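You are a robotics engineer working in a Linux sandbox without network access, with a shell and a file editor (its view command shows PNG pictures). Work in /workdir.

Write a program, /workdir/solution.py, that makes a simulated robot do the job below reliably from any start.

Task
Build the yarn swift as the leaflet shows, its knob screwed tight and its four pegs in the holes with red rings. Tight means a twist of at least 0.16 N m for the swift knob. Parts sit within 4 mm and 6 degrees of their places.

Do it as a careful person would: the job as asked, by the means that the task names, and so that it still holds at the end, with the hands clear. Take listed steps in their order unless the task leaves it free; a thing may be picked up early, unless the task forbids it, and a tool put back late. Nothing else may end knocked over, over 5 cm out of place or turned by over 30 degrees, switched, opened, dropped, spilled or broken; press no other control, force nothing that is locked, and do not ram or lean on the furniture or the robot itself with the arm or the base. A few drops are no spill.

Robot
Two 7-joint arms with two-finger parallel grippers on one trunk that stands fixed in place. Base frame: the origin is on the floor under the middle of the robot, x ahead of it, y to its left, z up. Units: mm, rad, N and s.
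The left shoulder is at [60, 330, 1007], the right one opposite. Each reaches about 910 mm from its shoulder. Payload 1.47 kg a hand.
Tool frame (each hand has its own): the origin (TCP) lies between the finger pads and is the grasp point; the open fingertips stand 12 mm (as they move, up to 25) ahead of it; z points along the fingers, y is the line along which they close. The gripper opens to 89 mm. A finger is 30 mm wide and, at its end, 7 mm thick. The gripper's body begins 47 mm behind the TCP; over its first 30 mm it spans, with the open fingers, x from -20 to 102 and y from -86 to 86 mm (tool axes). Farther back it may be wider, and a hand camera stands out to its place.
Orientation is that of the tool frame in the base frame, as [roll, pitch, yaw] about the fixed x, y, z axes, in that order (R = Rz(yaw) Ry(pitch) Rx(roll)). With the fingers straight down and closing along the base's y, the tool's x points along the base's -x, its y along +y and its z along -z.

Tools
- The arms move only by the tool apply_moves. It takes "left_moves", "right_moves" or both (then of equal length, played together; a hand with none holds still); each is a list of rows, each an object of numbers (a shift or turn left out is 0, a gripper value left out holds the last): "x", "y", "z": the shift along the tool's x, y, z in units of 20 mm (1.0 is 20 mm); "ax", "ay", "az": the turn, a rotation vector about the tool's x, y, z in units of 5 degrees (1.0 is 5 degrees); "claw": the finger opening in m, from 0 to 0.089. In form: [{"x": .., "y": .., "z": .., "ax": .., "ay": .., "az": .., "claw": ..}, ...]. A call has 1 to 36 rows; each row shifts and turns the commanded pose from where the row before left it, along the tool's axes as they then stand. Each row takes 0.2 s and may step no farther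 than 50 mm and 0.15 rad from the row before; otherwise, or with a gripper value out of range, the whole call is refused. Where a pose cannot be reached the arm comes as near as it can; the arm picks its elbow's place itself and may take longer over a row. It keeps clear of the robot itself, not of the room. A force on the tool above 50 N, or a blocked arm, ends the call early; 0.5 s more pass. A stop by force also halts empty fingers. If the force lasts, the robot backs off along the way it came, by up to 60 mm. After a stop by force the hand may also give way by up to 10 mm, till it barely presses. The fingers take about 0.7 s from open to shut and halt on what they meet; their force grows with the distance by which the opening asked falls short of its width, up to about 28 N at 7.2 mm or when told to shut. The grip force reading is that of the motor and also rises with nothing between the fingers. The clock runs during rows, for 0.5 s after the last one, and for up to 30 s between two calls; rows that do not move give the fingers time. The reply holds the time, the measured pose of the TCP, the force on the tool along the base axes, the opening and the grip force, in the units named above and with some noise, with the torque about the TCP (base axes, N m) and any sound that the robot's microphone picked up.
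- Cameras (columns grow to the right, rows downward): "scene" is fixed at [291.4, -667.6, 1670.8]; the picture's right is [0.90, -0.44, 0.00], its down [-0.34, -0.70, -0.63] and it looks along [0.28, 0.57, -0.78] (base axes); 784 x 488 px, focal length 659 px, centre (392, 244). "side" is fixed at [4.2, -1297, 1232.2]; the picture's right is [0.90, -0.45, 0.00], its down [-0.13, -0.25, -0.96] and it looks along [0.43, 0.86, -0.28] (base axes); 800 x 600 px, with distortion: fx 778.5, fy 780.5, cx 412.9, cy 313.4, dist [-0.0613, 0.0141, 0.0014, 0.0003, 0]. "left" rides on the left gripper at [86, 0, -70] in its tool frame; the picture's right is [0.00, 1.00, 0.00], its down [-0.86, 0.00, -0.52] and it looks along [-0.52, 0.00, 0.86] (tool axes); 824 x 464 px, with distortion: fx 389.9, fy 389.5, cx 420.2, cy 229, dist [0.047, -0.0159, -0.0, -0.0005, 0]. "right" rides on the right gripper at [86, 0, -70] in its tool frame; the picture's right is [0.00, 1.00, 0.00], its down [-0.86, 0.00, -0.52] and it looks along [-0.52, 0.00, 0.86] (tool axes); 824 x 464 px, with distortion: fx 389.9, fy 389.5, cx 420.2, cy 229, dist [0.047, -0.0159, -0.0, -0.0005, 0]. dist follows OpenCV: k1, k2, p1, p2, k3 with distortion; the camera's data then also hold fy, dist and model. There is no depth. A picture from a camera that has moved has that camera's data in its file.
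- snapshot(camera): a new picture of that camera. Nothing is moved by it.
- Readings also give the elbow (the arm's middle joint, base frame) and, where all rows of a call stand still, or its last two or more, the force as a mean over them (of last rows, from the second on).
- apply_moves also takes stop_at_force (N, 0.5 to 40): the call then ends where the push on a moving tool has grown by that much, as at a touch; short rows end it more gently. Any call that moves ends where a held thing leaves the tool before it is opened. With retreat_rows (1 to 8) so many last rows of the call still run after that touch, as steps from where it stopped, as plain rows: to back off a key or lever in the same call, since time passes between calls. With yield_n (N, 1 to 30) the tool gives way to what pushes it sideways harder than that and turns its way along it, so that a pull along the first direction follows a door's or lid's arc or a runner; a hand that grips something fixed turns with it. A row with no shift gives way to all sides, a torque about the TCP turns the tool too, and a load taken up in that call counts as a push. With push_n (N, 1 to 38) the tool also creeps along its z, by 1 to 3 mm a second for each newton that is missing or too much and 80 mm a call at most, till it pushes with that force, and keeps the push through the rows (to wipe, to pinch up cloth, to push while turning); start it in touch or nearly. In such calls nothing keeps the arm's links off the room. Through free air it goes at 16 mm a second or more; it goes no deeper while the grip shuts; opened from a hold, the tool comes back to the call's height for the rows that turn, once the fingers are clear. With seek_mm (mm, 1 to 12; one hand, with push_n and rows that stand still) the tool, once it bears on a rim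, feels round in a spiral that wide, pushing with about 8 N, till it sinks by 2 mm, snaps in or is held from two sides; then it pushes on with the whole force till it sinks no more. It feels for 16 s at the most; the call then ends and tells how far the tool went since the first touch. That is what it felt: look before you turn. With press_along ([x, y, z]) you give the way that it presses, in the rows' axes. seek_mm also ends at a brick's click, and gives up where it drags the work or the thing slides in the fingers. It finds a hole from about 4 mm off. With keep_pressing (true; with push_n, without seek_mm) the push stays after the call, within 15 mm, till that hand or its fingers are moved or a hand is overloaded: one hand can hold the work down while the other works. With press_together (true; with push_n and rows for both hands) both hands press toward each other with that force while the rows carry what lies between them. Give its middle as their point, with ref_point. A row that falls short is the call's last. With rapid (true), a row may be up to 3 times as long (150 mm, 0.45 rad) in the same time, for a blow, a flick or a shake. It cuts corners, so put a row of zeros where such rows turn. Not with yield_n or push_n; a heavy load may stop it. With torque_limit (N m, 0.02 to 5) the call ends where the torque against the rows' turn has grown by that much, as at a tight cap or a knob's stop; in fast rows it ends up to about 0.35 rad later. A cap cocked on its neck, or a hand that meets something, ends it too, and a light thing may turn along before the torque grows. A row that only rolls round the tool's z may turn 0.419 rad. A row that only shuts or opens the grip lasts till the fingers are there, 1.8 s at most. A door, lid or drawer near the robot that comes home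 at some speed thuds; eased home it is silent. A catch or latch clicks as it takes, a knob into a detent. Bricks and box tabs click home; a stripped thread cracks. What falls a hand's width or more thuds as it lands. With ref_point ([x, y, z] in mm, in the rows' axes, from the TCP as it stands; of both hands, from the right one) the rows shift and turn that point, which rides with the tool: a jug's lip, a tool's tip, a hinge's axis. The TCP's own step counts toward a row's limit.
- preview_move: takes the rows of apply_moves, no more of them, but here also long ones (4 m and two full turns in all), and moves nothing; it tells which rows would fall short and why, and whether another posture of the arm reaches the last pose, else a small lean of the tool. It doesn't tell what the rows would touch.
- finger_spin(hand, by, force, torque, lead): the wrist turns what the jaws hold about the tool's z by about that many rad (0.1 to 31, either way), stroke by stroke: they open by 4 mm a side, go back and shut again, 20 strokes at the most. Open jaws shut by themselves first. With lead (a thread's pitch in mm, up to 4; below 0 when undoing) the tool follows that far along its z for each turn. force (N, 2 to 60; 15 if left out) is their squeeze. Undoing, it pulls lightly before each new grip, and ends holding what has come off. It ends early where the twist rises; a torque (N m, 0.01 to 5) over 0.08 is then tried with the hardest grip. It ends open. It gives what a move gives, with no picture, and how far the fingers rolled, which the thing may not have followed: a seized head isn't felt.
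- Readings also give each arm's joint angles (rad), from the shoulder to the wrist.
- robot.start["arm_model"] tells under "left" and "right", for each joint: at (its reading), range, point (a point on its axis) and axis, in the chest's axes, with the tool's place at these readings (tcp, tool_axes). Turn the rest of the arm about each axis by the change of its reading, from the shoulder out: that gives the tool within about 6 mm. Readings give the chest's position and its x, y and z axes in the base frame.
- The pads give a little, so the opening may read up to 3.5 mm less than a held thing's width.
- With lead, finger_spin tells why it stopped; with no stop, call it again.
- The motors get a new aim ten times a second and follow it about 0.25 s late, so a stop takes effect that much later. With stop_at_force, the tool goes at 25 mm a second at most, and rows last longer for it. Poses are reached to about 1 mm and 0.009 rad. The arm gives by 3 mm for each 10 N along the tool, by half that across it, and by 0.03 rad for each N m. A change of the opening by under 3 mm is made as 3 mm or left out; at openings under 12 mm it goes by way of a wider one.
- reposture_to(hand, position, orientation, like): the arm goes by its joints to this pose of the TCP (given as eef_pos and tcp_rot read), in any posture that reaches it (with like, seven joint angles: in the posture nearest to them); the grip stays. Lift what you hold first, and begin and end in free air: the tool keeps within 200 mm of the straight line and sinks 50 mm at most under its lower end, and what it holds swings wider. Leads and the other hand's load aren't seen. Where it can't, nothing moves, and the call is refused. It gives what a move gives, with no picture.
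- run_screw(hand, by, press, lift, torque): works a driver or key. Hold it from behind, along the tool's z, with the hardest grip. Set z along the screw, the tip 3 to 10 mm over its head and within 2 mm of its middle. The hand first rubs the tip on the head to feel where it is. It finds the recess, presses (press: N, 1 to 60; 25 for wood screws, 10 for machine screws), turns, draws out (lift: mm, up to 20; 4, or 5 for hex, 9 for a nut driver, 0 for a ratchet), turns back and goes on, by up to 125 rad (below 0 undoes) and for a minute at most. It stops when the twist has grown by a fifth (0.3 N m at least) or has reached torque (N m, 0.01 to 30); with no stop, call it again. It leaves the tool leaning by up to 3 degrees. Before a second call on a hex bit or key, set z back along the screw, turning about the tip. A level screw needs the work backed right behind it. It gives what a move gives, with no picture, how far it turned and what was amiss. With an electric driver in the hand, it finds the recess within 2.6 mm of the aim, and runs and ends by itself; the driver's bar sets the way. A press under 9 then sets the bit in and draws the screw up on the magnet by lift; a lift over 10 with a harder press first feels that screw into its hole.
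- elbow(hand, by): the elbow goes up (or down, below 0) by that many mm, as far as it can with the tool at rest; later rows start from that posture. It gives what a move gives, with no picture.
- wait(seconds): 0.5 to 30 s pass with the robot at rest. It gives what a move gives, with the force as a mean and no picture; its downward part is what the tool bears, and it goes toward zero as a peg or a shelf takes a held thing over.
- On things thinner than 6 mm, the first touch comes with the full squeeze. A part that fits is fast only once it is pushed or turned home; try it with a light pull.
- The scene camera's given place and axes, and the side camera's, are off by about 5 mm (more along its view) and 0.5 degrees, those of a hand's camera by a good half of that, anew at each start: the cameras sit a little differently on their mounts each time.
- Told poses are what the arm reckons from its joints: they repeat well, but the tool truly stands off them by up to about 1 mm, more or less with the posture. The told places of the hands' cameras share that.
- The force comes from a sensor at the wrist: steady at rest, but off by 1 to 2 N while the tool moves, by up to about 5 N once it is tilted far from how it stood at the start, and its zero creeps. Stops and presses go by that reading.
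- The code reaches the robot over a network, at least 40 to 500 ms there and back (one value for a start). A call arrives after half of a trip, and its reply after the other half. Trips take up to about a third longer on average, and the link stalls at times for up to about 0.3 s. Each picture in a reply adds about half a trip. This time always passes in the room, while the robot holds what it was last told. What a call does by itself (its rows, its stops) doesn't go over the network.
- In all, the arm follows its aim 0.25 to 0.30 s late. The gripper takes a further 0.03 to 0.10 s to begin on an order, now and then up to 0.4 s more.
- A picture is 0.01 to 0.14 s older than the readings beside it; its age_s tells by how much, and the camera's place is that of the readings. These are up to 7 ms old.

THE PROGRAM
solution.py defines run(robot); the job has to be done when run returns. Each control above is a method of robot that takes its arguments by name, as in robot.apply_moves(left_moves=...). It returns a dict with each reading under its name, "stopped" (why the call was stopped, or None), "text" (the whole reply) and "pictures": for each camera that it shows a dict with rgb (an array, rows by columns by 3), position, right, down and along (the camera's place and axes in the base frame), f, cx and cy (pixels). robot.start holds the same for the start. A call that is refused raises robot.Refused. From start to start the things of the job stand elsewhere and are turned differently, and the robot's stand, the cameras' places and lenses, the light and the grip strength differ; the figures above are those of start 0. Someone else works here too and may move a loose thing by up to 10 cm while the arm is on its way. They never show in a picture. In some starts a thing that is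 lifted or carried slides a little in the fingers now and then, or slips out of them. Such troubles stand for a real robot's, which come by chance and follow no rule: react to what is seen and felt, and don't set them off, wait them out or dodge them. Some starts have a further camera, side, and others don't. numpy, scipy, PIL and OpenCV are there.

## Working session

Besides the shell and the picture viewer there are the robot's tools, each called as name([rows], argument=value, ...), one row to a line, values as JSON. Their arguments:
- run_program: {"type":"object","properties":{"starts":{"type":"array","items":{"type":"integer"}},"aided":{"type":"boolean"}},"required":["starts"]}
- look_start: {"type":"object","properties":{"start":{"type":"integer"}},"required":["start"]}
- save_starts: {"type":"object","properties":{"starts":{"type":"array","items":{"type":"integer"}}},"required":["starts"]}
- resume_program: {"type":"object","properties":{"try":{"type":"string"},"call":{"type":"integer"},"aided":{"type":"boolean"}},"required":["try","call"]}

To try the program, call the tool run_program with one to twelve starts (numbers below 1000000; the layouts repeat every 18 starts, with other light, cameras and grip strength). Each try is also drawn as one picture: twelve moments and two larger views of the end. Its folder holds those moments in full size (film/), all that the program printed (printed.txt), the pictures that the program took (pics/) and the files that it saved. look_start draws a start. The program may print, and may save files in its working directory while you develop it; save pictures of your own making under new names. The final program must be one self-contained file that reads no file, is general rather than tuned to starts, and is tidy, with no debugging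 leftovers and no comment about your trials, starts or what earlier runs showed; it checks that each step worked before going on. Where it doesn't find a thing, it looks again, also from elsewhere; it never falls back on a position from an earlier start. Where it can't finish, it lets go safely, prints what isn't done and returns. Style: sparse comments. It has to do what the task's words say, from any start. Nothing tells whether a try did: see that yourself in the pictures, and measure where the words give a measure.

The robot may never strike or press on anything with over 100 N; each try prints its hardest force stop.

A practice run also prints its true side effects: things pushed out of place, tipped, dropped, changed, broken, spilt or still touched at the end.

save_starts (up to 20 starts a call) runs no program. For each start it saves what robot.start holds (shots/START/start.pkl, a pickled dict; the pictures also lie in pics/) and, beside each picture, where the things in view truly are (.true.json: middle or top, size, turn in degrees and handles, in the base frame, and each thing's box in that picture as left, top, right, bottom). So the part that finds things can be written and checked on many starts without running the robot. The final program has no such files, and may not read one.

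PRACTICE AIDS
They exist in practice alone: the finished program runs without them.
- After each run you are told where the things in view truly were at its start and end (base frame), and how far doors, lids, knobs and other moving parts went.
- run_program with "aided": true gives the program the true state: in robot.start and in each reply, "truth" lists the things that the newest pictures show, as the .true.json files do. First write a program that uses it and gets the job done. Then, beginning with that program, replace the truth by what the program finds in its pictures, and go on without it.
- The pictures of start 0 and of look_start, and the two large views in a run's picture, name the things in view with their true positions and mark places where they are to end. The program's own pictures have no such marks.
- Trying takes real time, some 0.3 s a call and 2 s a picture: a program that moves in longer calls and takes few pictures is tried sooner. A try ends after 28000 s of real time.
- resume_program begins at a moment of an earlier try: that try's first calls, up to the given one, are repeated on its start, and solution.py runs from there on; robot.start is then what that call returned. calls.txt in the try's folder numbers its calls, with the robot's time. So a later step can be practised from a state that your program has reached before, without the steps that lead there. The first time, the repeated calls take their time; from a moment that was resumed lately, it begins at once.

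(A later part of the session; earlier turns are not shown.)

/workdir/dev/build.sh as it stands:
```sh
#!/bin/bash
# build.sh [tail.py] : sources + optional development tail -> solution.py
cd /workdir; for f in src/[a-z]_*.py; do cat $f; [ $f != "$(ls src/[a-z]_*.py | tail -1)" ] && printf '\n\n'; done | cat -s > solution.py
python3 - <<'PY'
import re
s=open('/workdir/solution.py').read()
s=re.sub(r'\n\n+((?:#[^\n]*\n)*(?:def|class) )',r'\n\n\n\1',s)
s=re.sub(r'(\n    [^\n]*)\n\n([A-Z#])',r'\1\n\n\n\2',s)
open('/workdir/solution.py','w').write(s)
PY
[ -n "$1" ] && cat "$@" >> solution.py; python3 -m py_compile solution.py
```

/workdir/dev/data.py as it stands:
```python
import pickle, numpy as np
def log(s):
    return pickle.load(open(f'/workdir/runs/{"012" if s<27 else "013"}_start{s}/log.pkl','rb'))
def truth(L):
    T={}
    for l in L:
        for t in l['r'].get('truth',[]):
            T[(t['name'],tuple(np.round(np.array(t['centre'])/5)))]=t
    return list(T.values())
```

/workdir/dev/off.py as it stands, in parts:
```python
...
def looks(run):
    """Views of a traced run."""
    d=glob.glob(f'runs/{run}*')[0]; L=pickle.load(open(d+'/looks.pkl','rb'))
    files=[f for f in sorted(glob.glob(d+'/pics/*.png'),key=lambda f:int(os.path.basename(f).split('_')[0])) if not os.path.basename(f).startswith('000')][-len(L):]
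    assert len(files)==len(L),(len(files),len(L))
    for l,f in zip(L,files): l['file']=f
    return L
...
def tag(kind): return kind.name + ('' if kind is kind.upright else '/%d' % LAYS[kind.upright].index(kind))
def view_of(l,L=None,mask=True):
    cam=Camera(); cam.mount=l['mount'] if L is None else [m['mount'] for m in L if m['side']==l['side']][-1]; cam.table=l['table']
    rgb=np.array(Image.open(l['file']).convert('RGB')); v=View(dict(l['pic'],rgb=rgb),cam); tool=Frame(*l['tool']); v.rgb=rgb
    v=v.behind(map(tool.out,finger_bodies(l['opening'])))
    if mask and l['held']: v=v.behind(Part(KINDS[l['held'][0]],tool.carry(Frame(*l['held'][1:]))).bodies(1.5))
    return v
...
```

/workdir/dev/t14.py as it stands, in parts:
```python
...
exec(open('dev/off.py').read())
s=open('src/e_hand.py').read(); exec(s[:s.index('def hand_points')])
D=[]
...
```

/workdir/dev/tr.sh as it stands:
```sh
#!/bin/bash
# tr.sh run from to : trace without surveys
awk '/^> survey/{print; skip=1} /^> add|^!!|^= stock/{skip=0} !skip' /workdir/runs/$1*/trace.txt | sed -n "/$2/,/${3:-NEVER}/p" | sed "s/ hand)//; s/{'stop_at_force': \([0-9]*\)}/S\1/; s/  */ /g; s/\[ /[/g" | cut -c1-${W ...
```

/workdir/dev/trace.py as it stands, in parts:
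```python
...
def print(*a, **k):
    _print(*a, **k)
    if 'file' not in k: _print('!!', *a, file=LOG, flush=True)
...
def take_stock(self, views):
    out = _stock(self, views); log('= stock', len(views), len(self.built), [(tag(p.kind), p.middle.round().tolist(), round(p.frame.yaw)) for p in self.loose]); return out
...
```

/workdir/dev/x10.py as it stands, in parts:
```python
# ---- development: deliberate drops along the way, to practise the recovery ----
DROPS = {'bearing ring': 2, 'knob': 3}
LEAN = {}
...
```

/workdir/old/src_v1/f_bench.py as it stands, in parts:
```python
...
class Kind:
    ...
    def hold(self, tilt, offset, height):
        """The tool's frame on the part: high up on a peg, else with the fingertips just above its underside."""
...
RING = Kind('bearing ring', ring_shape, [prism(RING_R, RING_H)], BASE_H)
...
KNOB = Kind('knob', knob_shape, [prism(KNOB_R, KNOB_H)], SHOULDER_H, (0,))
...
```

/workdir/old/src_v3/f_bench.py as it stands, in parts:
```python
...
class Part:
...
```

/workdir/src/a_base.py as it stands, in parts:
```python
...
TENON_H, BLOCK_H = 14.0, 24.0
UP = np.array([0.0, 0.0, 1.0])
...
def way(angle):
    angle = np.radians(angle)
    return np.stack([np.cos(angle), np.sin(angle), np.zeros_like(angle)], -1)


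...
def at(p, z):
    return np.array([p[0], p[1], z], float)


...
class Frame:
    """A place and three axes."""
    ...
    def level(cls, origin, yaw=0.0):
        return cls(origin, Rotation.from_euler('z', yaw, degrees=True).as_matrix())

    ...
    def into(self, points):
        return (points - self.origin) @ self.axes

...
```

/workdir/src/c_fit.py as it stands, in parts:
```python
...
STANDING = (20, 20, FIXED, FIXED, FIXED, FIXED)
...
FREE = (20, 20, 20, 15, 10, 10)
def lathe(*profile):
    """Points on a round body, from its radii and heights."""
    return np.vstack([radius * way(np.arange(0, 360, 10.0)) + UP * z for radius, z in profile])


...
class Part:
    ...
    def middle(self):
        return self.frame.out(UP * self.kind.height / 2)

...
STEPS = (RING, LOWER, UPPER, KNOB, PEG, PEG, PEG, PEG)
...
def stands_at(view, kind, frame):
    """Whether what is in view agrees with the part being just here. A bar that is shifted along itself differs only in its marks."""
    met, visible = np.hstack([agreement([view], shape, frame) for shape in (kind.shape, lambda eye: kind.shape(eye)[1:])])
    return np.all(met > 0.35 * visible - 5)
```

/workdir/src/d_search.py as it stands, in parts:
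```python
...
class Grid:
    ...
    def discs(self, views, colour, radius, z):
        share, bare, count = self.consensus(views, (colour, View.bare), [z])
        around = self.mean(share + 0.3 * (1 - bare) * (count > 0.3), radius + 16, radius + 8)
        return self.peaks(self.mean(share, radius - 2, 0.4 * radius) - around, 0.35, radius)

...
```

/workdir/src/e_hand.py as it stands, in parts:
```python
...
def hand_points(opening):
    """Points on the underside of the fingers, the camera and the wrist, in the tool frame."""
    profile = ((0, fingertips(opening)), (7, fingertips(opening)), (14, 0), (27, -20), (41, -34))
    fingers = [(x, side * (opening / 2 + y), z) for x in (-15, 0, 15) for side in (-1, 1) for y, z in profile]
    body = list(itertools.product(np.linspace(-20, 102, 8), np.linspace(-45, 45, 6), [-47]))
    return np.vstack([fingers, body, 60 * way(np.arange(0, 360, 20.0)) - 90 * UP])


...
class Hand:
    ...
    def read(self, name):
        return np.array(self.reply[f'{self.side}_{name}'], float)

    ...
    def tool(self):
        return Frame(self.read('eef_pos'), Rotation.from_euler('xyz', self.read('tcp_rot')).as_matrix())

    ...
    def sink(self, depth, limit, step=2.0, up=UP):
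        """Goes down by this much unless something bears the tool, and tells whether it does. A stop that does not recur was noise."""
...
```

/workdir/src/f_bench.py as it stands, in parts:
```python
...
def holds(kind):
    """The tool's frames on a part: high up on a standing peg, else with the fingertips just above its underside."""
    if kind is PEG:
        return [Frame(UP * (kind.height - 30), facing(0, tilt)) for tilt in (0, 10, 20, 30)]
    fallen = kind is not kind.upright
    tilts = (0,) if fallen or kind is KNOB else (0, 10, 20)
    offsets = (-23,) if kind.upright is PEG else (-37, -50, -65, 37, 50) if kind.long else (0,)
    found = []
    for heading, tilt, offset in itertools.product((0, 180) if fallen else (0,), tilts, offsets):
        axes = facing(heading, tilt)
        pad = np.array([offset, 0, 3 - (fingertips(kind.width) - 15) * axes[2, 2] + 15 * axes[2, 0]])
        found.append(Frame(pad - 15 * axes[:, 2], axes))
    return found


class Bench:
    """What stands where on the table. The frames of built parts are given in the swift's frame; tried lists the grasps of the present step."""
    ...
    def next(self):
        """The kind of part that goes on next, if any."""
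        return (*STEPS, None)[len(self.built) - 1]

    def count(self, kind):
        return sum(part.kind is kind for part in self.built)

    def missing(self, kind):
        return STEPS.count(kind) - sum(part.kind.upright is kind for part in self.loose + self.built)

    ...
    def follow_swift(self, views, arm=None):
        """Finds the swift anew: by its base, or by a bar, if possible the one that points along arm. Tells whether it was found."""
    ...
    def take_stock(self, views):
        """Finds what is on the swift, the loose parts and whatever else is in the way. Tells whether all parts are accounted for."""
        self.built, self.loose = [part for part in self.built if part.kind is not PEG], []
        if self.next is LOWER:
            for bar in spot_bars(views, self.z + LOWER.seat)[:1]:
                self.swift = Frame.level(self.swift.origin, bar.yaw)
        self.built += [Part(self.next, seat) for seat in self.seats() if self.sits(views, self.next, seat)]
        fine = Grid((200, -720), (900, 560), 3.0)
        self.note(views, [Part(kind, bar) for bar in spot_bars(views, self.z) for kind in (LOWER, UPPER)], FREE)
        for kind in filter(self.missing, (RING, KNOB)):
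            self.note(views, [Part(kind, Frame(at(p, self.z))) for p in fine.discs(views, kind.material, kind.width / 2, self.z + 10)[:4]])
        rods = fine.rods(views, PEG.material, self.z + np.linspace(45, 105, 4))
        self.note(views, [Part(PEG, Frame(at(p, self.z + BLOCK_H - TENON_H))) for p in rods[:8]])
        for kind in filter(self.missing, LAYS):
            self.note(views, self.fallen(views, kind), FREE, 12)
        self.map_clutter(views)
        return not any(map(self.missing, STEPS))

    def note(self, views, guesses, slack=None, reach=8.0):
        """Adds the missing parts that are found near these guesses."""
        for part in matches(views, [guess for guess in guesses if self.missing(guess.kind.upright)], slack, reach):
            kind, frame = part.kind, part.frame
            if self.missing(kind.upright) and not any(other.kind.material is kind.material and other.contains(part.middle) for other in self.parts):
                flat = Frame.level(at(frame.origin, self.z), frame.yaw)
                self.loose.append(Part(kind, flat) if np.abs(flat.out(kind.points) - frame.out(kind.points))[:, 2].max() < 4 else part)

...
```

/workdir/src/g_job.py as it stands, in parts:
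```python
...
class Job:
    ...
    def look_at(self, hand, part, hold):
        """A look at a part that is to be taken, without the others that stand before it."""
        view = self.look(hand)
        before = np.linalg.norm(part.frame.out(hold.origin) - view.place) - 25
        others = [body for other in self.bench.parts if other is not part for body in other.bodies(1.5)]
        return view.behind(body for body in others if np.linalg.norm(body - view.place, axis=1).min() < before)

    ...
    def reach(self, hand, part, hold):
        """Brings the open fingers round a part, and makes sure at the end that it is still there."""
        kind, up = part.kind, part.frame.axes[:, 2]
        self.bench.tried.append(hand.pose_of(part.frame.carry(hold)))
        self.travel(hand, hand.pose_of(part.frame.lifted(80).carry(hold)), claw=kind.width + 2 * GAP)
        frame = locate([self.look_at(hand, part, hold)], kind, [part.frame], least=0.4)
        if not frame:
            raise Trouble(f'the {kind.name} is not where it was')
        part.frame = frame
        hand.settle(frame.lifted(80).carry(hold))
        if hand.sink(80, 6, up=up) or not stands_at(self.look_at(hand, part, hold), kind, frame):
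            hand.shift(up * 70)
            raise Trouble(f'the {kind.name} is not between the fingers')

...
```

```bash
cd /workdir; for d in runs/012* runs/013* runs/02[4-9]* runs/03[0-5]*; do [ -f $d/calls.txt ] || continue; e=$(cat $d/printed.txt $d/trace.txt 2>/dev/null | grep -i -e 'left the tool' -e 'not in the fingers' -e 'slip' -e 'not between' -e 'not where' | cut -c1-90 | head -3 | tr '\n' '|'); [ -n "$e" ] && echo "$(basename $d): $e"; done | cut -c1-260; head -5 runs/035_start50/calls.txt
```

```text
024_start40: Trouble: the lower arm is not in the fingers.|  #73 140s r [584.  109.8 778.3] F [ 0.  -0.3 -0.3] op 0.0  row 8 (right hand): the held t|!! Trouble: the lower arm is not in the fingers.|
024_start42: Trouble: the lower arm is not in the fingers.|  #69 129s l [497.4  54.4 853.3] F [ 0.  -0.4  0. ] op 0.0  row 10 (left hand): the held t|!! Trouble: the lower arm is not in the fingers.|
027_start41: Trouble: the upper arm is not in the fingers.|  #94 177s r [ 578.8 -313.1  836.7] F [ 0.  -0.5  0.2] op 0.0  row 4 (right hand): the hel|!! Trouble: the upper arm is not in the fingers.|
028_start51: Trouble: the bearing ring is not in the fingers.|!! Trouble: the bearing ring is not in the fingers.|
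028_start52: Trouble: the lower arm is not in the fingers.|  #76 151s l [620.5 207.3 881.7] F [-0.2  0.3  0.5] op 0.0  row 5 (left hand): the held th|!! Trouble: the lower arm is not in the fingers.|
031_start56: Trouble: the lower arm is not in the fingers.|  #72 155s l [495.6 253.2 779.2] F [-0.1  0.   0. ] op 0.0  row 8 (left hand): the held th|!! Trouble: the lower arm is not in the fingers.|
031_start58: Trouble: the knob is not in the fingers.|!! Trouble: the knob is not in the fingers.|
033_start42: Setback: the upper arm is not in the fingers.|Setback: the upper arm is not between the fingers.|Setback: the upper arm is not between the fingers.|
033_start59: Setback: the upper arm is not between the fingers.|!! Setback: the upper arm is not between the fingers.|
033_start67: Setback: the peg is not where it was.|Setback: the peg is not where it was.|Setback: the peg is not where it was.|
034_start59: Setback: the bearing ring is not between the fingers.|Setback: the lower arm is not in the fingers.|!! Setback: the bearing ring is not between the fingers.|
034_start68: Setback: the lower arm is not in the fingers.|  #76 138s l [596.4 166.8 779.1] F [-0.1  0.1 -0.5] op 0.0  row 8 (left hand): the held th|!! Setback: the lower arm is not in the fingers.|
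034_start69: Setback: the knob is not between the fingers.|Setback: the knob is not between the fingers.|Setback: the knob is not between the fingers.|
035_start50: Setback: the bearing ring is not in the fingers.|  #55 102s r [ 540.2 -198.1  808.7] F [-0.3  0.   0.5] op 0.0  row 6 (right hand): the hel|!! Setback: the bearing ring is not in the fingers.|
035_start73: Setback: the upper arm is not between the fingers.|!! Setback: the upper arm is not between the fingers.|
1 5.3 s apply_moves
2 10.5 s apply_moves
3 14.3 s apply_moves
4 15.4 s wait
5 15.4 s snapshot
```

```bash
cd /workdir; cp -r src old/src_v5; python3 - <<'E'
import re
def sub(f,a,b):
    s=open(f).read(); assert s.count(a)==1,(f,a,s.count(a)); open(f,'w').write(s.replace(a,b))
sub('src/e_hand.py',"60 * way(np.arange(0, 360, 20.0)) - 90 * UP])","lathe((40, -75), (60, -80))[::2]])")
sub('src/f_bench.py',"tilts = (0,) if fallen or kind is KNOB else (0, 10, 20)","tilts = (0,) if fallen or kind is KNOB else (0, 10, 20, -10)")
sub('src/g_job.py',"""        if hand.sink(80, 6, up=up) or not stands_at(self.look_at(hand, part, hold), kind, frame):
""","""        hand.sink(80, 6, up=up)
        if frame.into(hand.tool.origin)[2] > hold.origin[2] + 4 or not stands_at(self.look_at(hand, part, hold), kind, frame):
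""")
sub('src/f_bench.py',"""            self.note(views, [Part(kind, Frame(at(p, self.z))) for p in fine.discs(views, kind.material, kind.width / 2, self.z + 10)[:4]])
""","""            spots = [at(p, z) for z in (self.z, self.z + BLOCK_H) for p in fine.discs(views, kind.material, kind.width / 2, z + 10)[:3]]
            self.note(views, [Part(kind, Frame(spot)) for spot in spots], FREE)
""")
E
cat dev/t15.py
```

```text
exec(open('dev/off.py').read())
for s in range(18,36):
    t0=time.time()
    L=log(s); T=truth(L); C={'left':Camera(),'right':Camera()}
    V=[mkview(l['pic'],C[l['cam']]) for tag_ in ('inner','far','outer','cal') for l in L if l['tag'].startswith(tag_)]
    z=np.median([e[1,2] for v in V for e in bar_ends(v)])-BAR_H; bars=spot_bars(V,z)
    B=Bench(); B.z=calibrate(V,bars[:2]); ok=B.follow_swift(V[:6]) and B.take_stock(V[:6])
    errs=[]
    for p in B.parts:
        key={'lower arm':'lower','upper arm':'upper','bearing ring':'ring'}.get(p.kind.name,p.kind.name)
        errs.append(min(np.linalg.norm(np.array(t['centre'])-p.middle) for t in T if key in t['name']))
    print(s,ok,len(B.built),'%.1f'%max(errs),[tag(p.kind) for p in B.loose if p.kind is not p.kind.upright or p.frame.axes[2,2]<0.999999],'%.0fs'%(time.time()-t0))
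```

```bash
cd /workdir; cat > dev/t20.py <<'E'
# replay the stock-taking of traced surveys: t20.py RUN [RUN ...]
import sys
UPTO='g'
exec(open('dev/off.py').read())
import re
def surveys(d):
    """(first pic, last pic, built count) of each stock line"""
    out=[];pic=0
    for l in open(d+'/trace.txt'):
        m=re.match(r'  pic (\d+)',l)
        if m: pic=int(m[1])
        m=re.match(r'= stock (\d+) (\d+)',l)
        if m: out.append((pic-int(m[1]),pic,int(m[2])))
    return out
def bench_for(L,a,b,n):
    V=[view_of(l,L) for l in L[a:b]]; B=Bench(); B.z=L[-1]['z']
    sw=next((l['swift'] for l in L[b:b+1] if l['swift']),None) or L[b-1]['swift']
    B.swift=Frame.level(*sw) if sw else None
    yaws=[0,0,90,0]
    for k,y in list(zip(STEPS,yaws))[:min(n-1,4)]: B.built.append(Part(k,Frame.level(UP*k.seat,y)))
    T={}
    for l in L[a:b]:
        for t in l['truth']: T[(t['name'],tuple(np.round(np.array(t['centre'])/5)))]=t
    return V,B,list(T.values())
KEY={'lower arm':'lower','upper arm':'upper','bearing ring':'bearing ring','peg':'swift peg','knob':'swift knob'}
if __name__=='__main__':
  for run in sys.argv[1:]:
    for d in sorted(glob.glob(f'runs/{run}*')):
        L=looks(os.path.basename(d)+'/..'*0)
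        for a,b,n in surveys(d):
            if n>5: continue
            t0=time.time(); V,B,T=bench_for(L,a,b,n); ok=B.follow_swift(V) and B.take_stock(V); notes=[]
            for p in B.loose:
                t=min((t for t in T if KEY[p.kind.name] in t['name']),key=lambda t:np.linalg.norm(t['centre']-p.middle),default=None)
                e=np.linalg.norm(t['centre']-p.middle) if t else 999; tilt=np.degrees(np.arccos(min(1,p.frame.axes[2,2])))
                if e>3.5 or tilt>0.1 or t['tilt']>2: notes.append(f"{tag(p.kind)} e={e:.0f} tilt {tilt:.0f}/{t and t['tilt']} at {p.middle.round()}")
            print(os.path.basename(d),a,b,n,ok,[k.name for k in set(STEPS) if B.missing(k)],notes,'%.0fs'%(time.time()-t0),flush=True)
E
sed -i "s|d=glob.glob(f'runs/{run}\*')\[0\]|d=sorted(glob.glob(f'runs/{run}*'))[0]|" dev/off.py; python3 dev/t20.py 038 > /tmp/o1.txt 2>&1 & python3 dev/t20.py 035 037 034_start59 033_start42 > /tmp/o2.txt 2>&1; wait; cat /tmp/o1.txt /tmp/o2.txt
```

```text
038_start10 0 12 1 True [] [] 6s
038_start10 14 20 1 True [] ['bearing ring e=1 tilt 15/16 at [613. -91. 750.]'] 4s
038_start10 21 27 1 True [] ['bearing ring e=1 tilt 15/16 at [613. -91. 750.]'] 4s
038_start10 28 34 1 True [] ['bearing ring e=1 tilt 15/16 at [613. -91. 750.]'] 3s
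038_start10 35 41 1 True [] ['bearing ring e=1 tilt 15/16 at [613. -91. 750.]'] 3s
038_start11 0 12 1 True [] [] 7s
038_start11 14 20 1 True [] ['knob e=3 tilt 7/0 at [389.  58. 726.]'] 4s
038_start11 21 27 1 True [] [] 4s
038_start11 28 34 1 True [] ['knob e=3 tilt 7/0 at [388.  58. 726.]'] 4s
038_start11 35 41 1 True [] [] 4s
038_start6 0 12 1 True [] [] 6s
038_start6 14 20 2 True [] [] 4s
038_start6 30 36 4 True [] ['knob e=1512 tilt 17/65 at [ 433. -494.  752.]'] 2s
038_start6 30 42 4 False ['knob'] [] 4s
038_start6 30 48 4 False ['knob'] [] 6s
038_start6 48 54 4 False ['knob'] [] 2s
038_start6 48 60 4 False ['knob'] [] 4s
038_start6 48 66 4 False ['knob'] [] 6s
038_start6 66 72 4 False ['knob'] [] 2s
038_start6 66 78 4 False ['knob'] [] 4s
038_start6 66 84 4 False ['knob'] [] 6s
038_start6 84 90 4 False ['knob'] [] 2s
038_start6 84 96 4 False ['knob'] [] 4s
038_start6 84 102 4 True [] [] 5s
038_start7 0 12 1 True [] [] 7s
038_start7 14 20 1 True [] [] 4s
038_start7 22 28 1 True [] [] 4s
038_start7 30 36 1 True [] [] 4s
038_start7 50 56 4 True [] ['knob e=2 tilt 10/180 at [ 513. -267.  727.]'] 2s
038_start7 58 64 4 True [] ['knob e=3 tilt 8/180 at [ 535. -185.  726.]'] 2s
038_start7 65 71 4 True [] ['knob e=4 tilt 7/180 at [ 535. -185.  726.]'] 2s
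038_start7 73 79 4 True [] ['knob e=3 tilt 6/180 at [ 593. -193.  726.]'] 2s
038_start8 0 12 1 True [] [] 6s
038_start8 14 20 1 True [] ['bearing ring e=2 tilt 0/180 at [ 457. -138.  729.]'] 3s
038_start8 22 28 1 True [] ['bearing ring e=1 tilt 0/180 at [ 504. -110.  729.]'] 3s
038_start8 42 48 4 True [] [] 2s
038_start8 50 56 4 True [] ['knob e=5 tilt 3/180 at [ 646. -232.  724.]'] 2s
038_start8 58 64 4 True [] ['knob e=5 tilt 6/180 at [ 572. -150.  724.]'] 2s
038_start9 0 12 1 True [] [] 6s
038_start9 14 20 1 True [] [] 3s
038_start9 22 28 1 True [] ['bearing ring e=1 tilt 0/180 at [551.  64. 729.]'] 3s
038_start9 38 44 3 True [] ['upper arm/2 e=1 tilt 0/180 at [ 556. -292.  731.]'] 4s
038_start9 53 59 4 False ['knob'] [] 2s
038_start9 53 65 4 False ['knob'] [] 4s
038_start9 53 71 4 False ['knob'] [] 6s
038_start9 71 77 4 False ['knob'] [] 2s
038_start9 71 83 4 False ['knob'] [] 4s
038_start9 71 89 4 False ['knob'] [] 6s
038_start9 89 95 4 False ['knob'] [] 2s
038_start9 89 101 4 False ['knob'] [] 4s
038_start9 89 107 4 False ['knob'] [] 6s
038_start9 107 113 4 False ['knob'] [] 2s
038_start9 107 119 4 False ['knob'] [] 4s
038_start9 107 125 4 False ['knob'] [] 6s
035_start44 0 12 1 True [] [] 6s
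035_start50 0 12 1 True [] [] 6s
035_start50 14 20 1 True [] [] 3s
035_start69 0 12 1 True [] [] 6s
035_start71 0 12 1 True [] [] 6s
035_start72 0 12 1 True [] [] 6s
035_start73 0 12 1 True [] [] 6s
035_start73 21 27 3 True [] [] 3s
037_start0 0 12 1 True [] [] 6s
037_start3 0 12 1 True [] [] 7s
034_start59 0 12 1 True [] [] 7s
034_start59 14 20 1 True [] [] 4s
034_start59 26 32 2 True [] [] 4s
033_start42 0 12 1 True [] [] 7s
033_start42 22 28 3 True [] [] 3s
033_start42 29 35 3 True [] [] 3s
033_start42 36 42 3 True [] [] 2s
```

```bash
cd /workdir; python3 - <<'E'
def sub(f,a,b):
    s=open(f).read(); assert s.count(a)==1,(f,a,s.count(a)); open(f,'w').write(s.replace(a,b))
sub('src/f_bench.py',"""        for kind in filter(self.missing, (RING, KNOB)):
            spots = [at(p, z) for z in (self.z, self.z + BLOCK_H) for p in fine.discs(views, kind.material, kind.width / 2, z + 10)[:3]]
            self.note(views, [Part(kind, Frame(spot)) for spot in spots], FREE)
""","""        for kind, heights, slack in ((RING, (0, BLOCK_H), FREE), (KNOB, (0,), STANDING)):
            spots = [at(p, z) for z in self.z + np.array(heights) for p in fine.discs(views, kind.material, kind.width / 2, z + 10)[:4]]
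            self.note(views, [Part(kind, Frame(spot)) for spot in spots], slack)
""")
sub('dev/x10.py',"DROPS = {'bearing ring': 2, 'knob': 3}","DROPS = {'bearing ring': 2, 'lower arm': 2, 'upper arm': 2}")
E
dev/build.sh dev/trace.py dev/x10.py
```

```text
(no output)
```

run_program(starts=[10,11,12,13,14,15], aided=true)

```text
start 10: the program ran to its end; ended at 554 s after 281 calls; force stops 0; side effects: none; picture: runs/040_start10/film.png
truly, at the start (base frame, mm): swift base middle [674.0, -105.0, 758.0], turned 133.0 degrees; bearing ring middle [494.0, -62.0, 728.0], turned 142.0 degrees; lower swift arm middle [597.0, 143.0, 730.0], turned -3.0 degrees; upper swift arm middle [619.0, -400.0, 730.0], turned -9.0 degrees; swift peg middle [533.0, 53.0, 783.0], turned -74.0 degrees; swift peg middle [595.0, 70.0, 783.0], turned -74.0 degrees; swift peg middle [605.0, -281.0, 783.0], turned -84.0 degrees; swift peg middle [668.0, -274.0, 783.0], turned -84.0 degrees; swift knob middle [487.0, -202.0, 729.0], turned 165.0 degrees; peg block middle [564.0, 62.0, 732.0], turned -74.0 degrees; peg block middle [637.0, -278.0, 732.0], turned -84.0 degrees
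truly, at the end (base frame, mm): swift base middle [674.0, -105.0, 758.0], turned 133.0 degrees; bearing ring middle [674.0, -101.0, 796.0], turned -44.0 degrees; lower swift arm middle [597.0, 143.0, 730.0], turned -3.0 degrees; upper swift arm middle [619.0, -400.0, 730.0], turned -9.0 degrees; swift peg middle [533.0, 53.0, 783.0], turned -74.0 degrees; swift peg middle [595.0, 70.0, 783.0], turned -74.0 degrees; swift peg middle [605.0, -281.0, 783.0], turned -84.0 degrees; swift peg middle [668.0, -274.0, 783.0], turned -84.0 degrees; swift knob middle [487.0, -202.0, 729.0], turned 165.0 degrees; braiding stand top middle [530.0, -555.0, 743.0], turned -90.0 degrees; rest block middle [530.0, -555.0, 727.0], turned -90.0 degrees; braiding stand leg middle [680.0, -521.0, 821.0], turned -90.0 degrees; braiding stand leg middle [680.0, -589.0, 821.0], turned -90.0 degrees; braiding stand leg middle [740.0, -521.0, 821.0], turned -90.0 degrees; large counterweight middle [465.0, -730.0, 726.0], turned -90.0 degrees; braiding stand leg middle [740.0, -589.0, 821.0], turned -90.0 degrees
DROP bearing ring right [623.5 -93.  841.6  20.9  -0.   -0. ]
Setback: dropped on purpose.
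  truth [('bearing ring', [595.0, -87.0, 739.0], 99.0, 39)] found [('bearing ring', [596.0, -88.0, 741.0], 8, 6)]
Setback: the bearing ring is not between the fingers.
  truth [('bearing ring', [595.0, -87.0, 739.0], 99.0, 39)] found [('bearing ring', [596.0, -88.0, 741.0], -6, 10)]
Setback: the bearing ring is not where it was.
  truth [('bearing ring', [595.0, -87.0, 739.0], 99.0, 39)] found [('bearing ring', [596.0, -88.0, 741.0], 9, 7)]
DROP bearing ring right [ 666.5 -106.6  848.4   26.7   20.3    0.1]
Setback: dropped on purpose.
  truth [('bearing ring', [674.0, -101.0, 796.0], -44.0, 31)] found []
Setback: no bearing ring is seen lying about.
Not done: bearing ring not on, lower arm not on, upper arm not on, knob not on, peg not on, peg not on, peg not on, peg not on, knob not tight

start 11: the program ran to its end; ended at 662 s after 412 calls; force stops 0; side effects: none; picture: runs/040_start11/film.png
truly, at the start (base frame, mm): swift base middle [548.0, -60.0, 758.0], turned -87.0 degrees; bearing ring middle [583.0, 198.0, 728.0], turned -33.0 degrees; lower swift arm middle [661.0, 18.0, 730.0], turned 89.0 degrees; upper swift arm middle [554.0, -301.0, 730.0], turned -169.0 degrees; swift peg middle [470.0, 90.0, 783.0], turned -74.0 degrees; swift peg middle [532.0, 108.0, 783.0], turned -74.0 degrees; swift peg middle [547.0, -205.0, 783.0], turned -91.0 degrees; swift peg middle [611.0, -206.0, 783.0], turned -91.0 degrees; swift knob middle [389.0, 59.0, 729.0], turned 27.0 degrees; peg block middle [501.0, 99.0, 732.0], turned -74.0 degrees; peg block middle [579.0, -205.0, 732.0], turned -91.0 degrees; braiding stand leg middle [630.0, -471.0, 821.0], turned -90.0 degrees
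truly, at the end (base frame, mm): swift base middle [548.0, -60.0, 758.0], turned -87.0 degrees; bearing ring middle [581.0, 122.0, 741.0], turned -74.0 degrees; lower swift arm middle [661.0, 18.0, 730.0], turned 89.0 degrees; upper swift arm middle [554.0, -301.0, 730.0], turned -169.0 degrees; swift peg middle [470.0, 90.0, 783.0], turned -74.0 degrees; swift peg middle [532.0, 108.0, 783.0], turned -76.0 degrees; swift peg middle [547.0, -205.0, 783.0], turned -91.0 degrees; swift peg middle [611.0, -206.0, 783.0], turned -91.0 degrees; swift knob middle [389.0, 59.0, 729.0], turned 27.0 degrees; braiding stand top middle [480.0, -505.0, 743.0], turned -90.0 degrees; braiding stand leg middle [630.0, -471.0, 821.0], turned -90.0 degrees; braiding stand leg middle [630.0, -539.0, 821.0], turned -90.0 degrees; rest block middle [480.0, -505.0, 727.0], turned -90.0 degrees; braiding stand leg middle [690.0, -471.0, 821.0], turned -90.0 degrees; braiding stand leg middle [690.0, -539.0, 821.0], turned -90.0 degrees; large counterweight middle [415.0, -680.0, 726.0], turned -90.0 degrees
DROP bearing ring left [573.3 119.2 882.4   3.   -0.    0. ]
Setback: dropped on purpose.
  truth [('bearing ring', [581.0, 122.0, 741.0], -74.0, 90)] found []
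Setback: no bearing ring is seen lying about.
  truth [('bearing ring', [581.0, 122.0, 741.0], -74.0, 90)] found []
Setback: no bearing ring is seen lying about.
  truth [('bearing ring', [581.0, 122.0, 741.0], -74.0, 90)] found []
Setback: no bearing ring is seen lying about.
  truth [('bearing ring', [581.0, 122.0, 741.0], -74.0, 90)] found []
Setback: no bearing ring is seen lying about.
Not done: bearing ring not on, lower arm not on, upper arm not on, knob not on, peg not on, peg not on, peg not on, peg not on, knob not tight

start 12: the program ran to its end; ended at 1048 s after 643 calls; force stops 0; side effects: swift upper on the floor; picture: runs/040_start12/film.png
truly, at the start (base frame, mm): swift base middle [569.0, -80.0, 758.0], turned -75.0 degrees; bearing ring middle [401.0, -205.0, 728.0], turned -160.0 degrees; lower swift arm middle [535.0, 157.0, 730.0], turned -3.0 degrees; upper swift arm middle [577.0, -334.0, 730.0], turned 175.0 degrees; swift peg middle [617.0, 65.0, 783.0], turned -100.0 degrees; swift peg middle [680.0, 54.0, 783.0], turned -100.0 degrees; swift peg middle [522.0, -229.0, 783.0], turned -103.0 degrees; swift peg middle [584.0, -243.0, 783.0], turned -103.0 degrees; swift knob middle [430.0, 68.0, 729.0], turned 34.0 degrees; peg block middle [553.0, -236.0, 732.0], turned -103.0 degrees; braiding stand leg middle [630.0, -521.0, 821.0], turned -90.0 degrees; peg block middle [648.0, 59.0, 732.0], turned -100.0 degrees; braiding stand leg middle [690.0, -521.0, 821.0], turned -90.0 degrees; braiding stand top middle [480.0, -555.0, 743.0], turned -90.0 degrees; rest block middle [480.0, -555.0, 727.0], turned -90.0 degrees; braiding stand leg middle [630.0, -589.0, 821.0], turned -90.0 degrees
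truly, at the end (base frame, mm): swift base middle [569.0, -80.0, 758.0], turned -75.0 degrees; bearing ring middle [569.0, -80.0, 758.0], turned -141.0 degrees; lower swift arm middle [569.0, -79.0, 776.0], turned 25.0 degrees; upper swift arm middle [187.0, -228.0, 10.0], turned -151.0 degrees; swift peg middle [617.0, 65.0, 783.0], turned -100.0 degrees; swift peg middle [680.0, 54.0, 783.0], turned -100.0 degrees; swift peg middle [522.0, -229.0, 783.0], turned -101.0 degrees; swift peg middle [584.0, -244.0, 783.0], turned -103.0 degrees; swift knob middle [430.0, 68.0, 729.0], turned 34.0 degrees; braiding stand top middle [480.0, -555.0, 743.0], turned -90.0 degrees; braiding stand leg middle [630.0, -521.0, 821.0], turned -90.0 degrees; rest block middle [480.0, -555.0, 727.0], turned -90.0 degrees; braiding stand leg middle [630.0, -589.0, 821.0], turned -90.0 degrees; braiding stand leg middle [690.0, -521.0, 821.0], turned -90.0 degrees; braiding stand leg middle [690.0, -589.0, 821.0], turned -90.0 degrees; large counterweight middle [415.0, -730.0, 726.0], turned -90.0 degrees
DROP bearing ring left [ 540.4 -100.4  841.8  -42.5   -0.    -0. ]
Setback: dropped on purpose.
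  truth [('bearing ring', [534.0, -106.0, 754.0], -145.0, 16)] found [('bearing ring', [533.0, -106.0, 755.0], -4, 15)]
DROP bearing ring left [550.9 -92.4 845.  -88.1   3.2  -1. ]
Setback: dropped on purpose.
  truth [('bearing ring', [446.0, -128.0, 728.0], -145.0, 0)] found [('bearing ring', [443.0, -128.0, 729.0], 16, 0)]
DROP lower arm left [497.5 159.3 807.9  -2.5   0.   -0. ]
Setback: dropped on purpose.
  truth [('lower swift arm', [535.0, 157.0, 730.0], -2.0, 0)] found [('lower arm', [534.0, 157.0, 731.0], 178, 0)]
DROP lower arm left [544.5 -21.3 852.3 -58.7  20.   -0. ]
Setback: dropped on purpose.
  truth [('lower swift arm', [613.0, -33.0, 750.0], -42.0, 164)] found [('lower arm/2', [613.0, -33.0, 750.0], -42, 13)]
DROP upper arm right [ 556.4 -246.   882.8   41.7    0.    -0. ]
Setback: dropped on purpose.
  truth [('upper swift arm', [578.0, -201.0, 752.0], -133.0, 172)] found [('upper arm/2', [577.0, -201.0, 753.0], 47, 9)]
DROP upper arm left [ 418.7    9.7 1043.8   13.2    1.6  -83.2]
Setback: dropped on purpose.
  truth [('upper swift arm', [187.0, -228.0, 10.0], -151.0, 180)] found []
Setback: no upper arm is seen lying about.
  truth [('upper swift arm', [187.0, -228.0, 10.0], -151.0, 180)] found []
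Setback: no upper arm is seen lying about.
  truth [('upper swift arm', [187.0, -228.0, 10.0], -151.0, 180)] found []
Setback: no upper arm is seen lying about.
Not done: upper arm not on, knob not on, peg not on, peg not on, peg not on, peg not on, knob not tight

start 13: the program ran to its end; ended at 582 s after 356 calls; force stops 0; side effects: none; picture: runs/040_start13/film.png
truly, at the start (base frame, mm): swift base middle [570.0, 32.0, 758.0], turned -74.0 degrees; bearing ring middle [706.0, 91.0, 728.0], turned -126.0 degrees; lower swift arm middle [603.0, 293.0, 730.0], turned 0.0 degrees; upper swift arm middle [562.0, -236.0, 730.0], turned -179.0 degrees; swift peg middle [567.0, 221.0, 783.0], turned -113.0 degrees; swift peg middle [626.0, 197.0, 783.0], turned -113.0 degrees; swift peg middle [638.0, -111.0, 783.0], turned -92.0 degrees; swift peg middle [702.0, -113.0, 783.0], turned -92.0 degrees; swift knob middle [559.0, -107.0, 729.0], turned -2.0 degrees; peg block middle [670.0, -112.0, 732.0], turned -92.0 degrees; peg block middle [596.0, 209.0, 732.0], turned -113.0 degrees; braiding stand leg middle [680.0, -371.0, 821.0], turned -90.0 degrees; braiding stand top middle [530.0, -405.0, 743.0], turned -90.0 degrees; rest block middle [530.0, -405.0, 727.0], turned -90.0 degrees; braiding stand leg middle [740.0, -371.0, 821.0], turned -90.0 degrees; braiding stand leg middle [680.0, -439.0, 821.0], turned -90.0 degrees
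truly, at the end (base frame, mm): swift base middle [568.0, 33.0, 758.0], turned -74.0 degrees; bearing ring middle [568.0, 33.0, 758.0], turned 35.0 degrees; lower swift arm middle [583.0, 152.0, 730.0], turned -22.0 degrees; upper swift arm middle [562.0, -236.0, 730.0], turned -179.0 degrees; swift peg middle [566.0, 221.0, 783.0], turned -113.0 degrees; swift peg middle [626.0, 197.0, 783.0], turned -113.0 degrees; swift peg middle [638.0, -111.0, 783.0], turned -92.0 degrees; swift peg middle [702.0, -113.0, 783.0], turned -92.0 degrees; swift knob middle [559.0, -107.0, 729.0], turned -2.0 degrees; braiding stand top middle [530.0, -405.0, 743.0], turned -90.0 degrees; large counterweight middle [465.0, -580.0, 726.0], turned -90.0 degrees; rest block middle [530.0, -405.0, 727.0], turned -90.0 degrees; braiding stand leg middle [680.0, -439.0, 821.0], turned -90.0 degrees; braiding stand leg middle [680.0, -371.0, 821.0], turned -90.0 degrees; braiding stand leg middle [740.0, -439.0, 821.0], turned -90.0 degrees; braiding stand base middle [630.0, -625.0, 747.0], turned -90.0 degrees
DROP bearing ring left [624.4  55.5 842.1 -27.4  -0.    0. ]
Setback: dropped on purpose.
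  truth [('bearing ring', [713.0, 87.0, 728.0], -8.0, 180)] found [('bearing ring', [713.0, 87.0, 730.0], -9, 0)]
DROP bearing ring left [712.5  86.5 778.6  31.2  -0.    0. ]
Setback: dropped on purpose.
  truth [('bearing ring', [713.0, 86.0, 728.0], -13.0, 180)] found [('bearing ring', [713.0, 86.0, 730.0], 3, 0)]
DROP lower arm left [615.9 138.4 884.1 -21.6   0.    0. ]
Setback: dropped on purpose.
  truth [('bearing ring', [568.0, 33.0, 758.0], 35.0, 180), ('lower swift arm', [583.0, 152.0, 730.0], -22.0, 0)] found [('lower arm', [583.0, 151.0, 732.0], 158, 0)]
Setback: the lower arm is not between the fingers.
  truth [('bearing ring', [568.0, 33.0, 758.0], 35.0, 180), ('lower swift arm', [583.0, 152.0, 730.0], -22.0, 0)] found [('lower arm', [583.0, 151.0, 732.0], 158, 0)]
Setback: the lower arm is not between the fingers.
  truth [('bearing ring', [568.0, 33.0, 758.0], 35.0, 180), ('lower swift arm', [583.0, 152.0, 730.0], -22.0, 0)] found [('lower arm', [583.0, 151.0, 732.0], 158, 0)]
Setback: the lower arm is not between the fingers.
  truth [('bearing ring', [568.0, 33.0, 758.0], 35.0, 180), ('lower swift arm', [583.0, 152.0, 730.0], -22.0, 0)] found [('lower arm', [583.0, 151.0, 732.0], 158, 0)]
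Setback: the lower arm is not between the fingers.
Not done: lower arm not on, upper arm not on, knob not on, peg not on, peg not on, peg not on, peg not on, knob not tight

start 14: the program ran to its end; ended at 894 s after 515 calls; force stops 0; side effects: none; picture: runs/040_start14/film.png
truly, at the start (base frame, mm): swift base middle [616.0, -87.0, 758.0], turned 70.0 degrees; bearing ring middle [487.0, -279.0, 728.0], turned -13.0 degrees; lower swift arm middle [633.0, 162.0, 730.0], turned -6.0 degrees; upper swift arm middle [592.0, -362.0, 730.0], turned -171.0 degrees; swift peg middle [660.0, 65.0, 783.0], turned -93.0 degrees; swift peg middle [724.0, 62.0, 783.0], turned -93.0 degrees; swift peg middle [616.0, -257.0, 783.0], turned -90.0 degrees; swift peg middle [680.0, -257.0, 783.0], turned -90.0 degrees; swift knob middle [473.0, -75.0, 729.0], turned -140.0 degrees; peg block middle [692.0, 63.0, 732.0], turned -93.0 degrees; peg block middle [648.0, -257.0, 732.0], turned -90.0 degrees
truly, at the end (base frame, mm): swift base middle [616.0, -87.0, 758.0], turned 70.0 degrees; bearing ring middle [616.0, -87.0, 758.0], turned 58.0 degrees; lower swift arm middle [616.0, -87.0, 776.0], turned 130.0 degrees; upper swift arm middle [616.0, -87.0, 776.0], turned 40.0 degrees; swift peg middle [660.0, 65.0, 783.0], turned -93.0 degrees; swift peg middle [724.0, 62.0, 783.0], turned -93.0 degrees; swift peg middle [617.0, -265.0, 784.0], turned -90.0 degrees; swift peg middle [680.0, -257.0, 783.0], turned -90.0 degrees; swift knob middle [473.0, -75.0, 729.0], turned -140.0 degrees; peg block middle [648.0, -257.0, 732.0], turned -90.0 degrees; peg block middle [692.0, 63.0, 732.0], turned -93.0 degrees; leaflet middle [904.0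, -195.0, 853.0], turned -95.0 degrees; braiding stand top middle [530.0, -555.0, 743.0], turned -90.0 degrees; rest block middle [530.0, -555.0, 727.0], turned -90.0 degrees; braiding stand leg middle [680.0, -521.0, 821.0], turned -90.0 degrees; braiding stand leg middle [680.0, -589.0, 821.0], turned -90.0 degrees
DROP bearing ring right [ 579.8 -142.4  841.4   28.6   -0.    -0. ]
Setback: dropped on purpose.
  truth [('bearing ring', [537.0, -215.0, 728.0], -24.0, 180)] found [('bearing ring', [537.0, -215.0, 729.0], 3, 0)]
DROP bearing ring right [ 584.9 -138.6  841.    25.3   -0.     0. ]
Setback: dropped on purpose.
  truth [('bearing ring', [526.0, -245.0, 728.0], -29.0, 0)] found [('bearing ring', [527.0, -245.0, 729.0], 3, 0)]
DROP lower arm left [593.9  15.3 849.2 -35.3   0.    0. ]
Setback: dropped on purpose.
  truth [('lower swift arm', [651.0, 36.0, 757.0], -31.0, 104)] found [('lower arm/1', [652.0, 36.0, 758.0], -31, 18)]
DROP lower arm left [ 437.9   -5.2 1050.7   -6.3   -0.5  -39.4]
Setback: dropped on purpose.
  truth [('lower swift arm', [467.0, 68.0, 738.0], -175.0, 6)] found [('lower arm', [467.0, 68.0, 738.0], -175, 6)]
DROP upper arm right [ 568.6 -265.5  883.    21.3    0.     0. ]
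Setback: dropped on purpose.
  truth [('lower swift arm', [616.0, -87.0, 778.0], 130.0, 6), ('upper swift arm', [596.0, -237.0, 764.0], -159.0, 165), ('swift peg', [616.0, -265.0, 784.0], -90.0, 10)] found [('upper arm/2', [596.0, -236.0, 765.0], -159, 14)]
DROP upper arm left [503.1 -55.7 948.2  30.7  10.8 -41.6]
Setback: dropped on purpose.
  truth [('upper swift arm', [521.0, -87.0, 778.0], -173.0, 100), ('swift peg', [617.0, -265.0, 784.0], -90.0, 11)] found [('upper arm/1', [521.0, -87.0, 778.0], 7, 22)]
enough

start 15: the program ran to its end; ended at 422 s after 232 calls; force stops 0; side effects: none; picture: runs/040_start15/film.png
truly, at the start (base frame, mm): swift base middle [554.0, -72.0, 758.0], turned 10.0 degrees; bearing ring middle [437.0, -267.0, 728.0], turned 168.0 degrees; lower swift arm middle [561.0, 207.0, 730.0], turned -4.0 degrees; upper swift arm middle [569.0, -357.0, 730.0], turned -169.0 degrees; swift peg middle [631.0, 93.0, 783.0], turned -80.0 degrees; swift peg middle [694.0, 104.0, 783.0], turned -80.0 degrees; swift peg middle [536.0, -241.0, 783.0], turned -76.0 degrees; swift peg middle [599.0, -226.0, 783.0], turned -76.0 degrees; swift knob middle [401.0, 17.0, 729.0], turned 53.0 degrees; peg block middle [663.0, 99.0, 732.0], turned -80.0 degrees; peg block middle [568.0, -233.0, 732.0], turned -76.0 degrees; braiding stand leg middle [630.0, -471.0, 821.0], turned -90.0 degrees
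truly, at the end (base frame, mm): swift base middle [554.0, -72.0, 758.0], turned 10.0 degrees; bearing ring middle [510.0, -144.0, 738.0], turned 159.0 degrees; lower swift arm middle [561.0, 207.0, 730.0], turned -4.0 degrees; upper swift arm middle [569.0, -357.0, 730.0], turned -169.0 degrees; swift peg middle [631.0, 93.0, 783.0], turned -80.0 degrees; swift peg middle [694.0, 104.0, 783.0], turned -80.0 degrees; swift peg middle [536.0, -241.0, 783.0], turned -76.0 degrees; swift peg middle [599.0, -226.0, 783.0], turned -76.0 degrees; swift knob middle [401.0, 17.0, 729.0], turned 53.0 degrees; braiding stand top middle [480.0, -505.0, 743.0], turned -90.0 degrees; braiding stand leg middle [630.0, -471.0, 821.0], turned -90.0 degrees; braiding stand leg middle [630.0, -539.0, 821.0], turned -90.0 degrees; rest block middle [480.0, -505.0, 727.0], turned -90.0 degrees; braiding stand leg middle [690.0, -471.0, 821.0], turned -90.0 degrees; braiding stand leg middle [690.0, -539.0, 821.0], turned -90.0 degrees; large counterweight middle [415.0, -680.0, 726.0], turned -90.0 degrees
DROP bearing ring right [ 447.8 -249.1  807.6  -38.3   -0.    -0. ]
Setback: dropped on purpose.
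  truth [('bearing ring', [450.0, -246.0, 728.0], 176.0, 0)] found [('bearing ring', [449.0, -246.0, 729.0], 4, 0)]
DROP bearing ring right [ 524.5 -120.8  841.9   36.7   -0.    -0. ]
Setback: dropped on purpose.
  truth [('bearing ring', [510.0, -144.0, 738.0], 159.0, 35)] found [('bearing ring', [510.0, -143.0, 739.0], 8, 7)]
Setback: the bearing ring is not between the fingers.
  truth [('bearing ring', [510.0, -144.0, 738.0], 159.0, 35)] found [('bearing ring', [511.0, -143.0, 739.0], 13, 4)]
Setback: the bearing ring is not where it was.
  truth [('bearing ring', [510.0, -144.0, 738.0], 159.0, 35)] found [('bearing ring', [511.0, -143.0, 739.0], 1, 7)]
Setback: the bearing ring is not where it was.
Not done: bearing ring not on, lower arm not on, upper arm not on, knob not on, peg not on, peg not on, peg not on, peg not on, knob not tight
```

```bash
cd /workdir; W=170 dev/tr.sh 040_start13 '!! DROP lower' | grep -v swing | head -50; grep -n -e '^= stock' -e '  pic' runs/040_start13/trace.txt | cut -c1-60 | tail -32 | head -20
```

```text
!! DROP lower arm [615.9 138.4 884.1 -21.6 0. 0. ]
 #191 309s l [615.8 138.8 884.3] F [0.1 -0.3 -0. ] op 48.4 heard: thud
!! Setback: dropped on purpose.
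 #193 312s l [615.7 139.1 1020.6] F [-0.3 -0.3 0.4] op 48.4 
 #195 315s l [400. 480.4 1039.8] F [0.4 -0.4 0.1] op 48.4 
> survey (after call 195)
= stock 6 2 [('upper arm', [562.0, -235.0, 732.0], -179), ('lower arm', [583.0, 151.0, 732.0], 158), ('knob', [559.0, -107.0, 731.0], 0), ('peg', [638.0, -111.0, 785.0], 
> add lower arm (after call 223)
> pick left (after call 223)
 #225 362s l [518.6 178.1 833.4] F [0. -0.5 -0.4] op 42.0 
 pic 41 call 227 j [0.2 0.1 0.1 2.5 0.1 0.2 -0.2]
 fit lower arm 1 [582.9 150.8 722. ] -22.5 moved [-0.4 -0.6 0.1] lean 0.0 199/207
 agree 0.84 125 187/208
 #228 364s l [518.3 178.4 833.2] F [0.3 -0.3 0.1] op 42.0 
 #229 366s l [518.4 177.3 833.2] F [0.2 -0.4 -0. ] op 42.0 
 #230 373s l [517.7 177.3 760.7] F [0.2 -0.4 -0.1] op 42.0 S6 
 #231 374s l [517.5 177.2 760.5] F [-0.1 -0.7 -0.1] op 42.0 S6 row 2 (left: FORCE 
 #232 376s l [517.5 176.9 760.4] F [-1.1 -1. 1.5] op 42.0 S6 row 3 (left: FORCE 
 #233 378s l [518.2 176.9 830.7] F [0. -0.3 0.3] op 42.0 
!! Setback: the lower arm is not between the fingers.
 #234 379s l [517.8 177.7 1019.3] F [0.3 -0.4 0.4] op 42.0 
 #236 384s l [399.9 479.5 1040. ] F [0.5 -0.4 0.1] op 42.0 
> survey (after call 236)
= stock 6 2 [('upper arm', [562.0, -235.0, 732.0], -179), ('lower arm', [583.0, 151.0, 732.0], 158), ('knob', [559.0, -107.0, 731.0], 0), ('peg', [639.0, -111.0, 785.0], 
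> add lower arm (after call 264)
> pick left (after call 264)
 #266 430s l [544.8 167.1 833.4] F [0.2 -0.1 0.1] op 41.6 
 pic 48 call 268 j [0.1 0.2 0.2 2.4 -0. 0.2 -0.1]
 fit lower arm 1 [582.7 151.1 722.1] -22.5 moved [-0.5 -0.3 0.2] lean 0.0 169/200
 agree 0.76 103 162/197
 #269 433s l [544.5 167.6 833. ] F [0.1 -0.2 0.1] op 41.6 
 #270 434s l [543.4 167.5 833. ] F [0.2 -0.2 0. ] op 41.6 
 #271 442s l [542.8 167.5 760.6] F [0.1 -0.6 0.3] op 41.6 S6 
 #272 443s l [542.6 167.6 760.6] F [-0.4 -0.3 0.6] op 41.6 S6 row 3 (left: FORCE 
 #273 444s l [542.5 167.6 760.6] F [-0.3 -0.5 0.8] op 41.6 S6 row 3 (left: FORCE 
 #274 446s l [543.2 167.8 830.7] F [0.1 -0.6 0.1] op 41.6 
!! Setback: the lower arm is not between the fingers.
 #275 448s l [543. 167.5 1020.2] F [0.4 -0.2 -0.5] op 41.6 
 #277 452s l [399.6 480.2 1040.2] F [0.3 -0.4 -0.1] op 41.6 
> survey (after call 277)
= stock 6 2 [('upper arm', [562.0, -235.0, 732.0], -179), ('lower arm', [583.0, 151.0, 732.0], 158), ('knob', [559.0, -107.0, 731.0], 0), ('peg', [639.0, -111.0, 785.0], 
> add lower arm (after call 305)
> pick left (after call 305)
 #307 500s l [630.3 131.6 830.7] F [0.4 -0.2 -0.1] op 42.0 
 pic 55 call 309 j [0.3 0.6 0. 1.6 -0. 0.9 -0.1]
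 fit lower arm 1 [583.2 151.5 722. ] -22.5 moved [-0.4 0.2 0.1] lean 0.0 260/266
 agree 0.86 161 240/264
 #310 503s l [629.2 132.9 829.7] F [0.2 -0.3 -0.1] op 42.0 
 #311 511s l [630.1 132. 760.8] F [-0.5 -0.3 0.2] op 42.0 S6 row 36 (left: FORCE 
 #312 512s l [629.8 131.9 760.8] F [-0.1 -0.2 0.2] op 42.0 S6 row 4 (left: FORCE 
363:  pic 35 call 199  j [ 0.4 -0.1  0.3  2.1 -0.3  0.9  0.8
366:  pic 36 call 203  j [ 0.6  0.3 -0.1  1.7 -0.3  0.7  0.7
369:  pic 37 call 207  j [ 0.4 -0.3 -0.3  2.4 -0.3  0.5  0.4
374:  pic 38 call 213  j [ 0.5 -0.3 -0.   2.3 -0.2  0.8  0.6
377:  pic 39 call 217  j [ 0.1  0.2  0.3  1.9 -0.4  0.6  0.6
380:  pic 40 call 221  j [-0.4 -0.3  0.3  2.4  0.3  0.5 -0.3
419:= stock 6 2 [('upper arm', [562.0, -235.0, 732.0], -179)
424:  pic 41 call 227  j [ 0.2  0.1  0.1  2.5  0.1  0.2 -0.2
440:  pic 42 call 240  j [ 0.5 -0.1  0.2  2.1 -0.3  0.9  0.8
443:  pic 43 call 244  j [ 0.6  0.3 -0.1  1.7 -0.3  0.7  0.7
446:  pic 44 call 248  j [ 0.4 -0.3 -0.3  2.4 -0.3  0.5  0.4
451:  pic 45 call 254  j [ 0.5 -0.3 -0.   2.3 -0.2  0.8  0.6
454:  pic 46 call 258  j [ 0.1  0.2  0.2  1.9 -0.4  0.6  0.6
457:  pic 47 call 262  j [-0.4 -0.3  0.3  2.4  0.3  0.5 -0.3
496:= stock 6 2 [('upper arm', [562.0, -235.0, 732.0], -179)
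501:  pic 48 call 268  j [ 0.1  0.2  0.2  2.4 -0.   0.2 -0.1
517:  pic 49 call 281  j [ 0.4 -0.1  0.2  2.1 -0.3  0.9  0.8
520:  pic 50 call 285  j [ 0.6  0.3 -0.1  1.7 -0.3  0.7  0.7
523:  pic 51 call 289  j [ 0.4 -0.3 -0.3  2.4 -0.3  0.5  0.4
528:  pic 52 call 295  j [ 0.5 -0.3 -0.   2.3 -0.2  0.8  0.6
```

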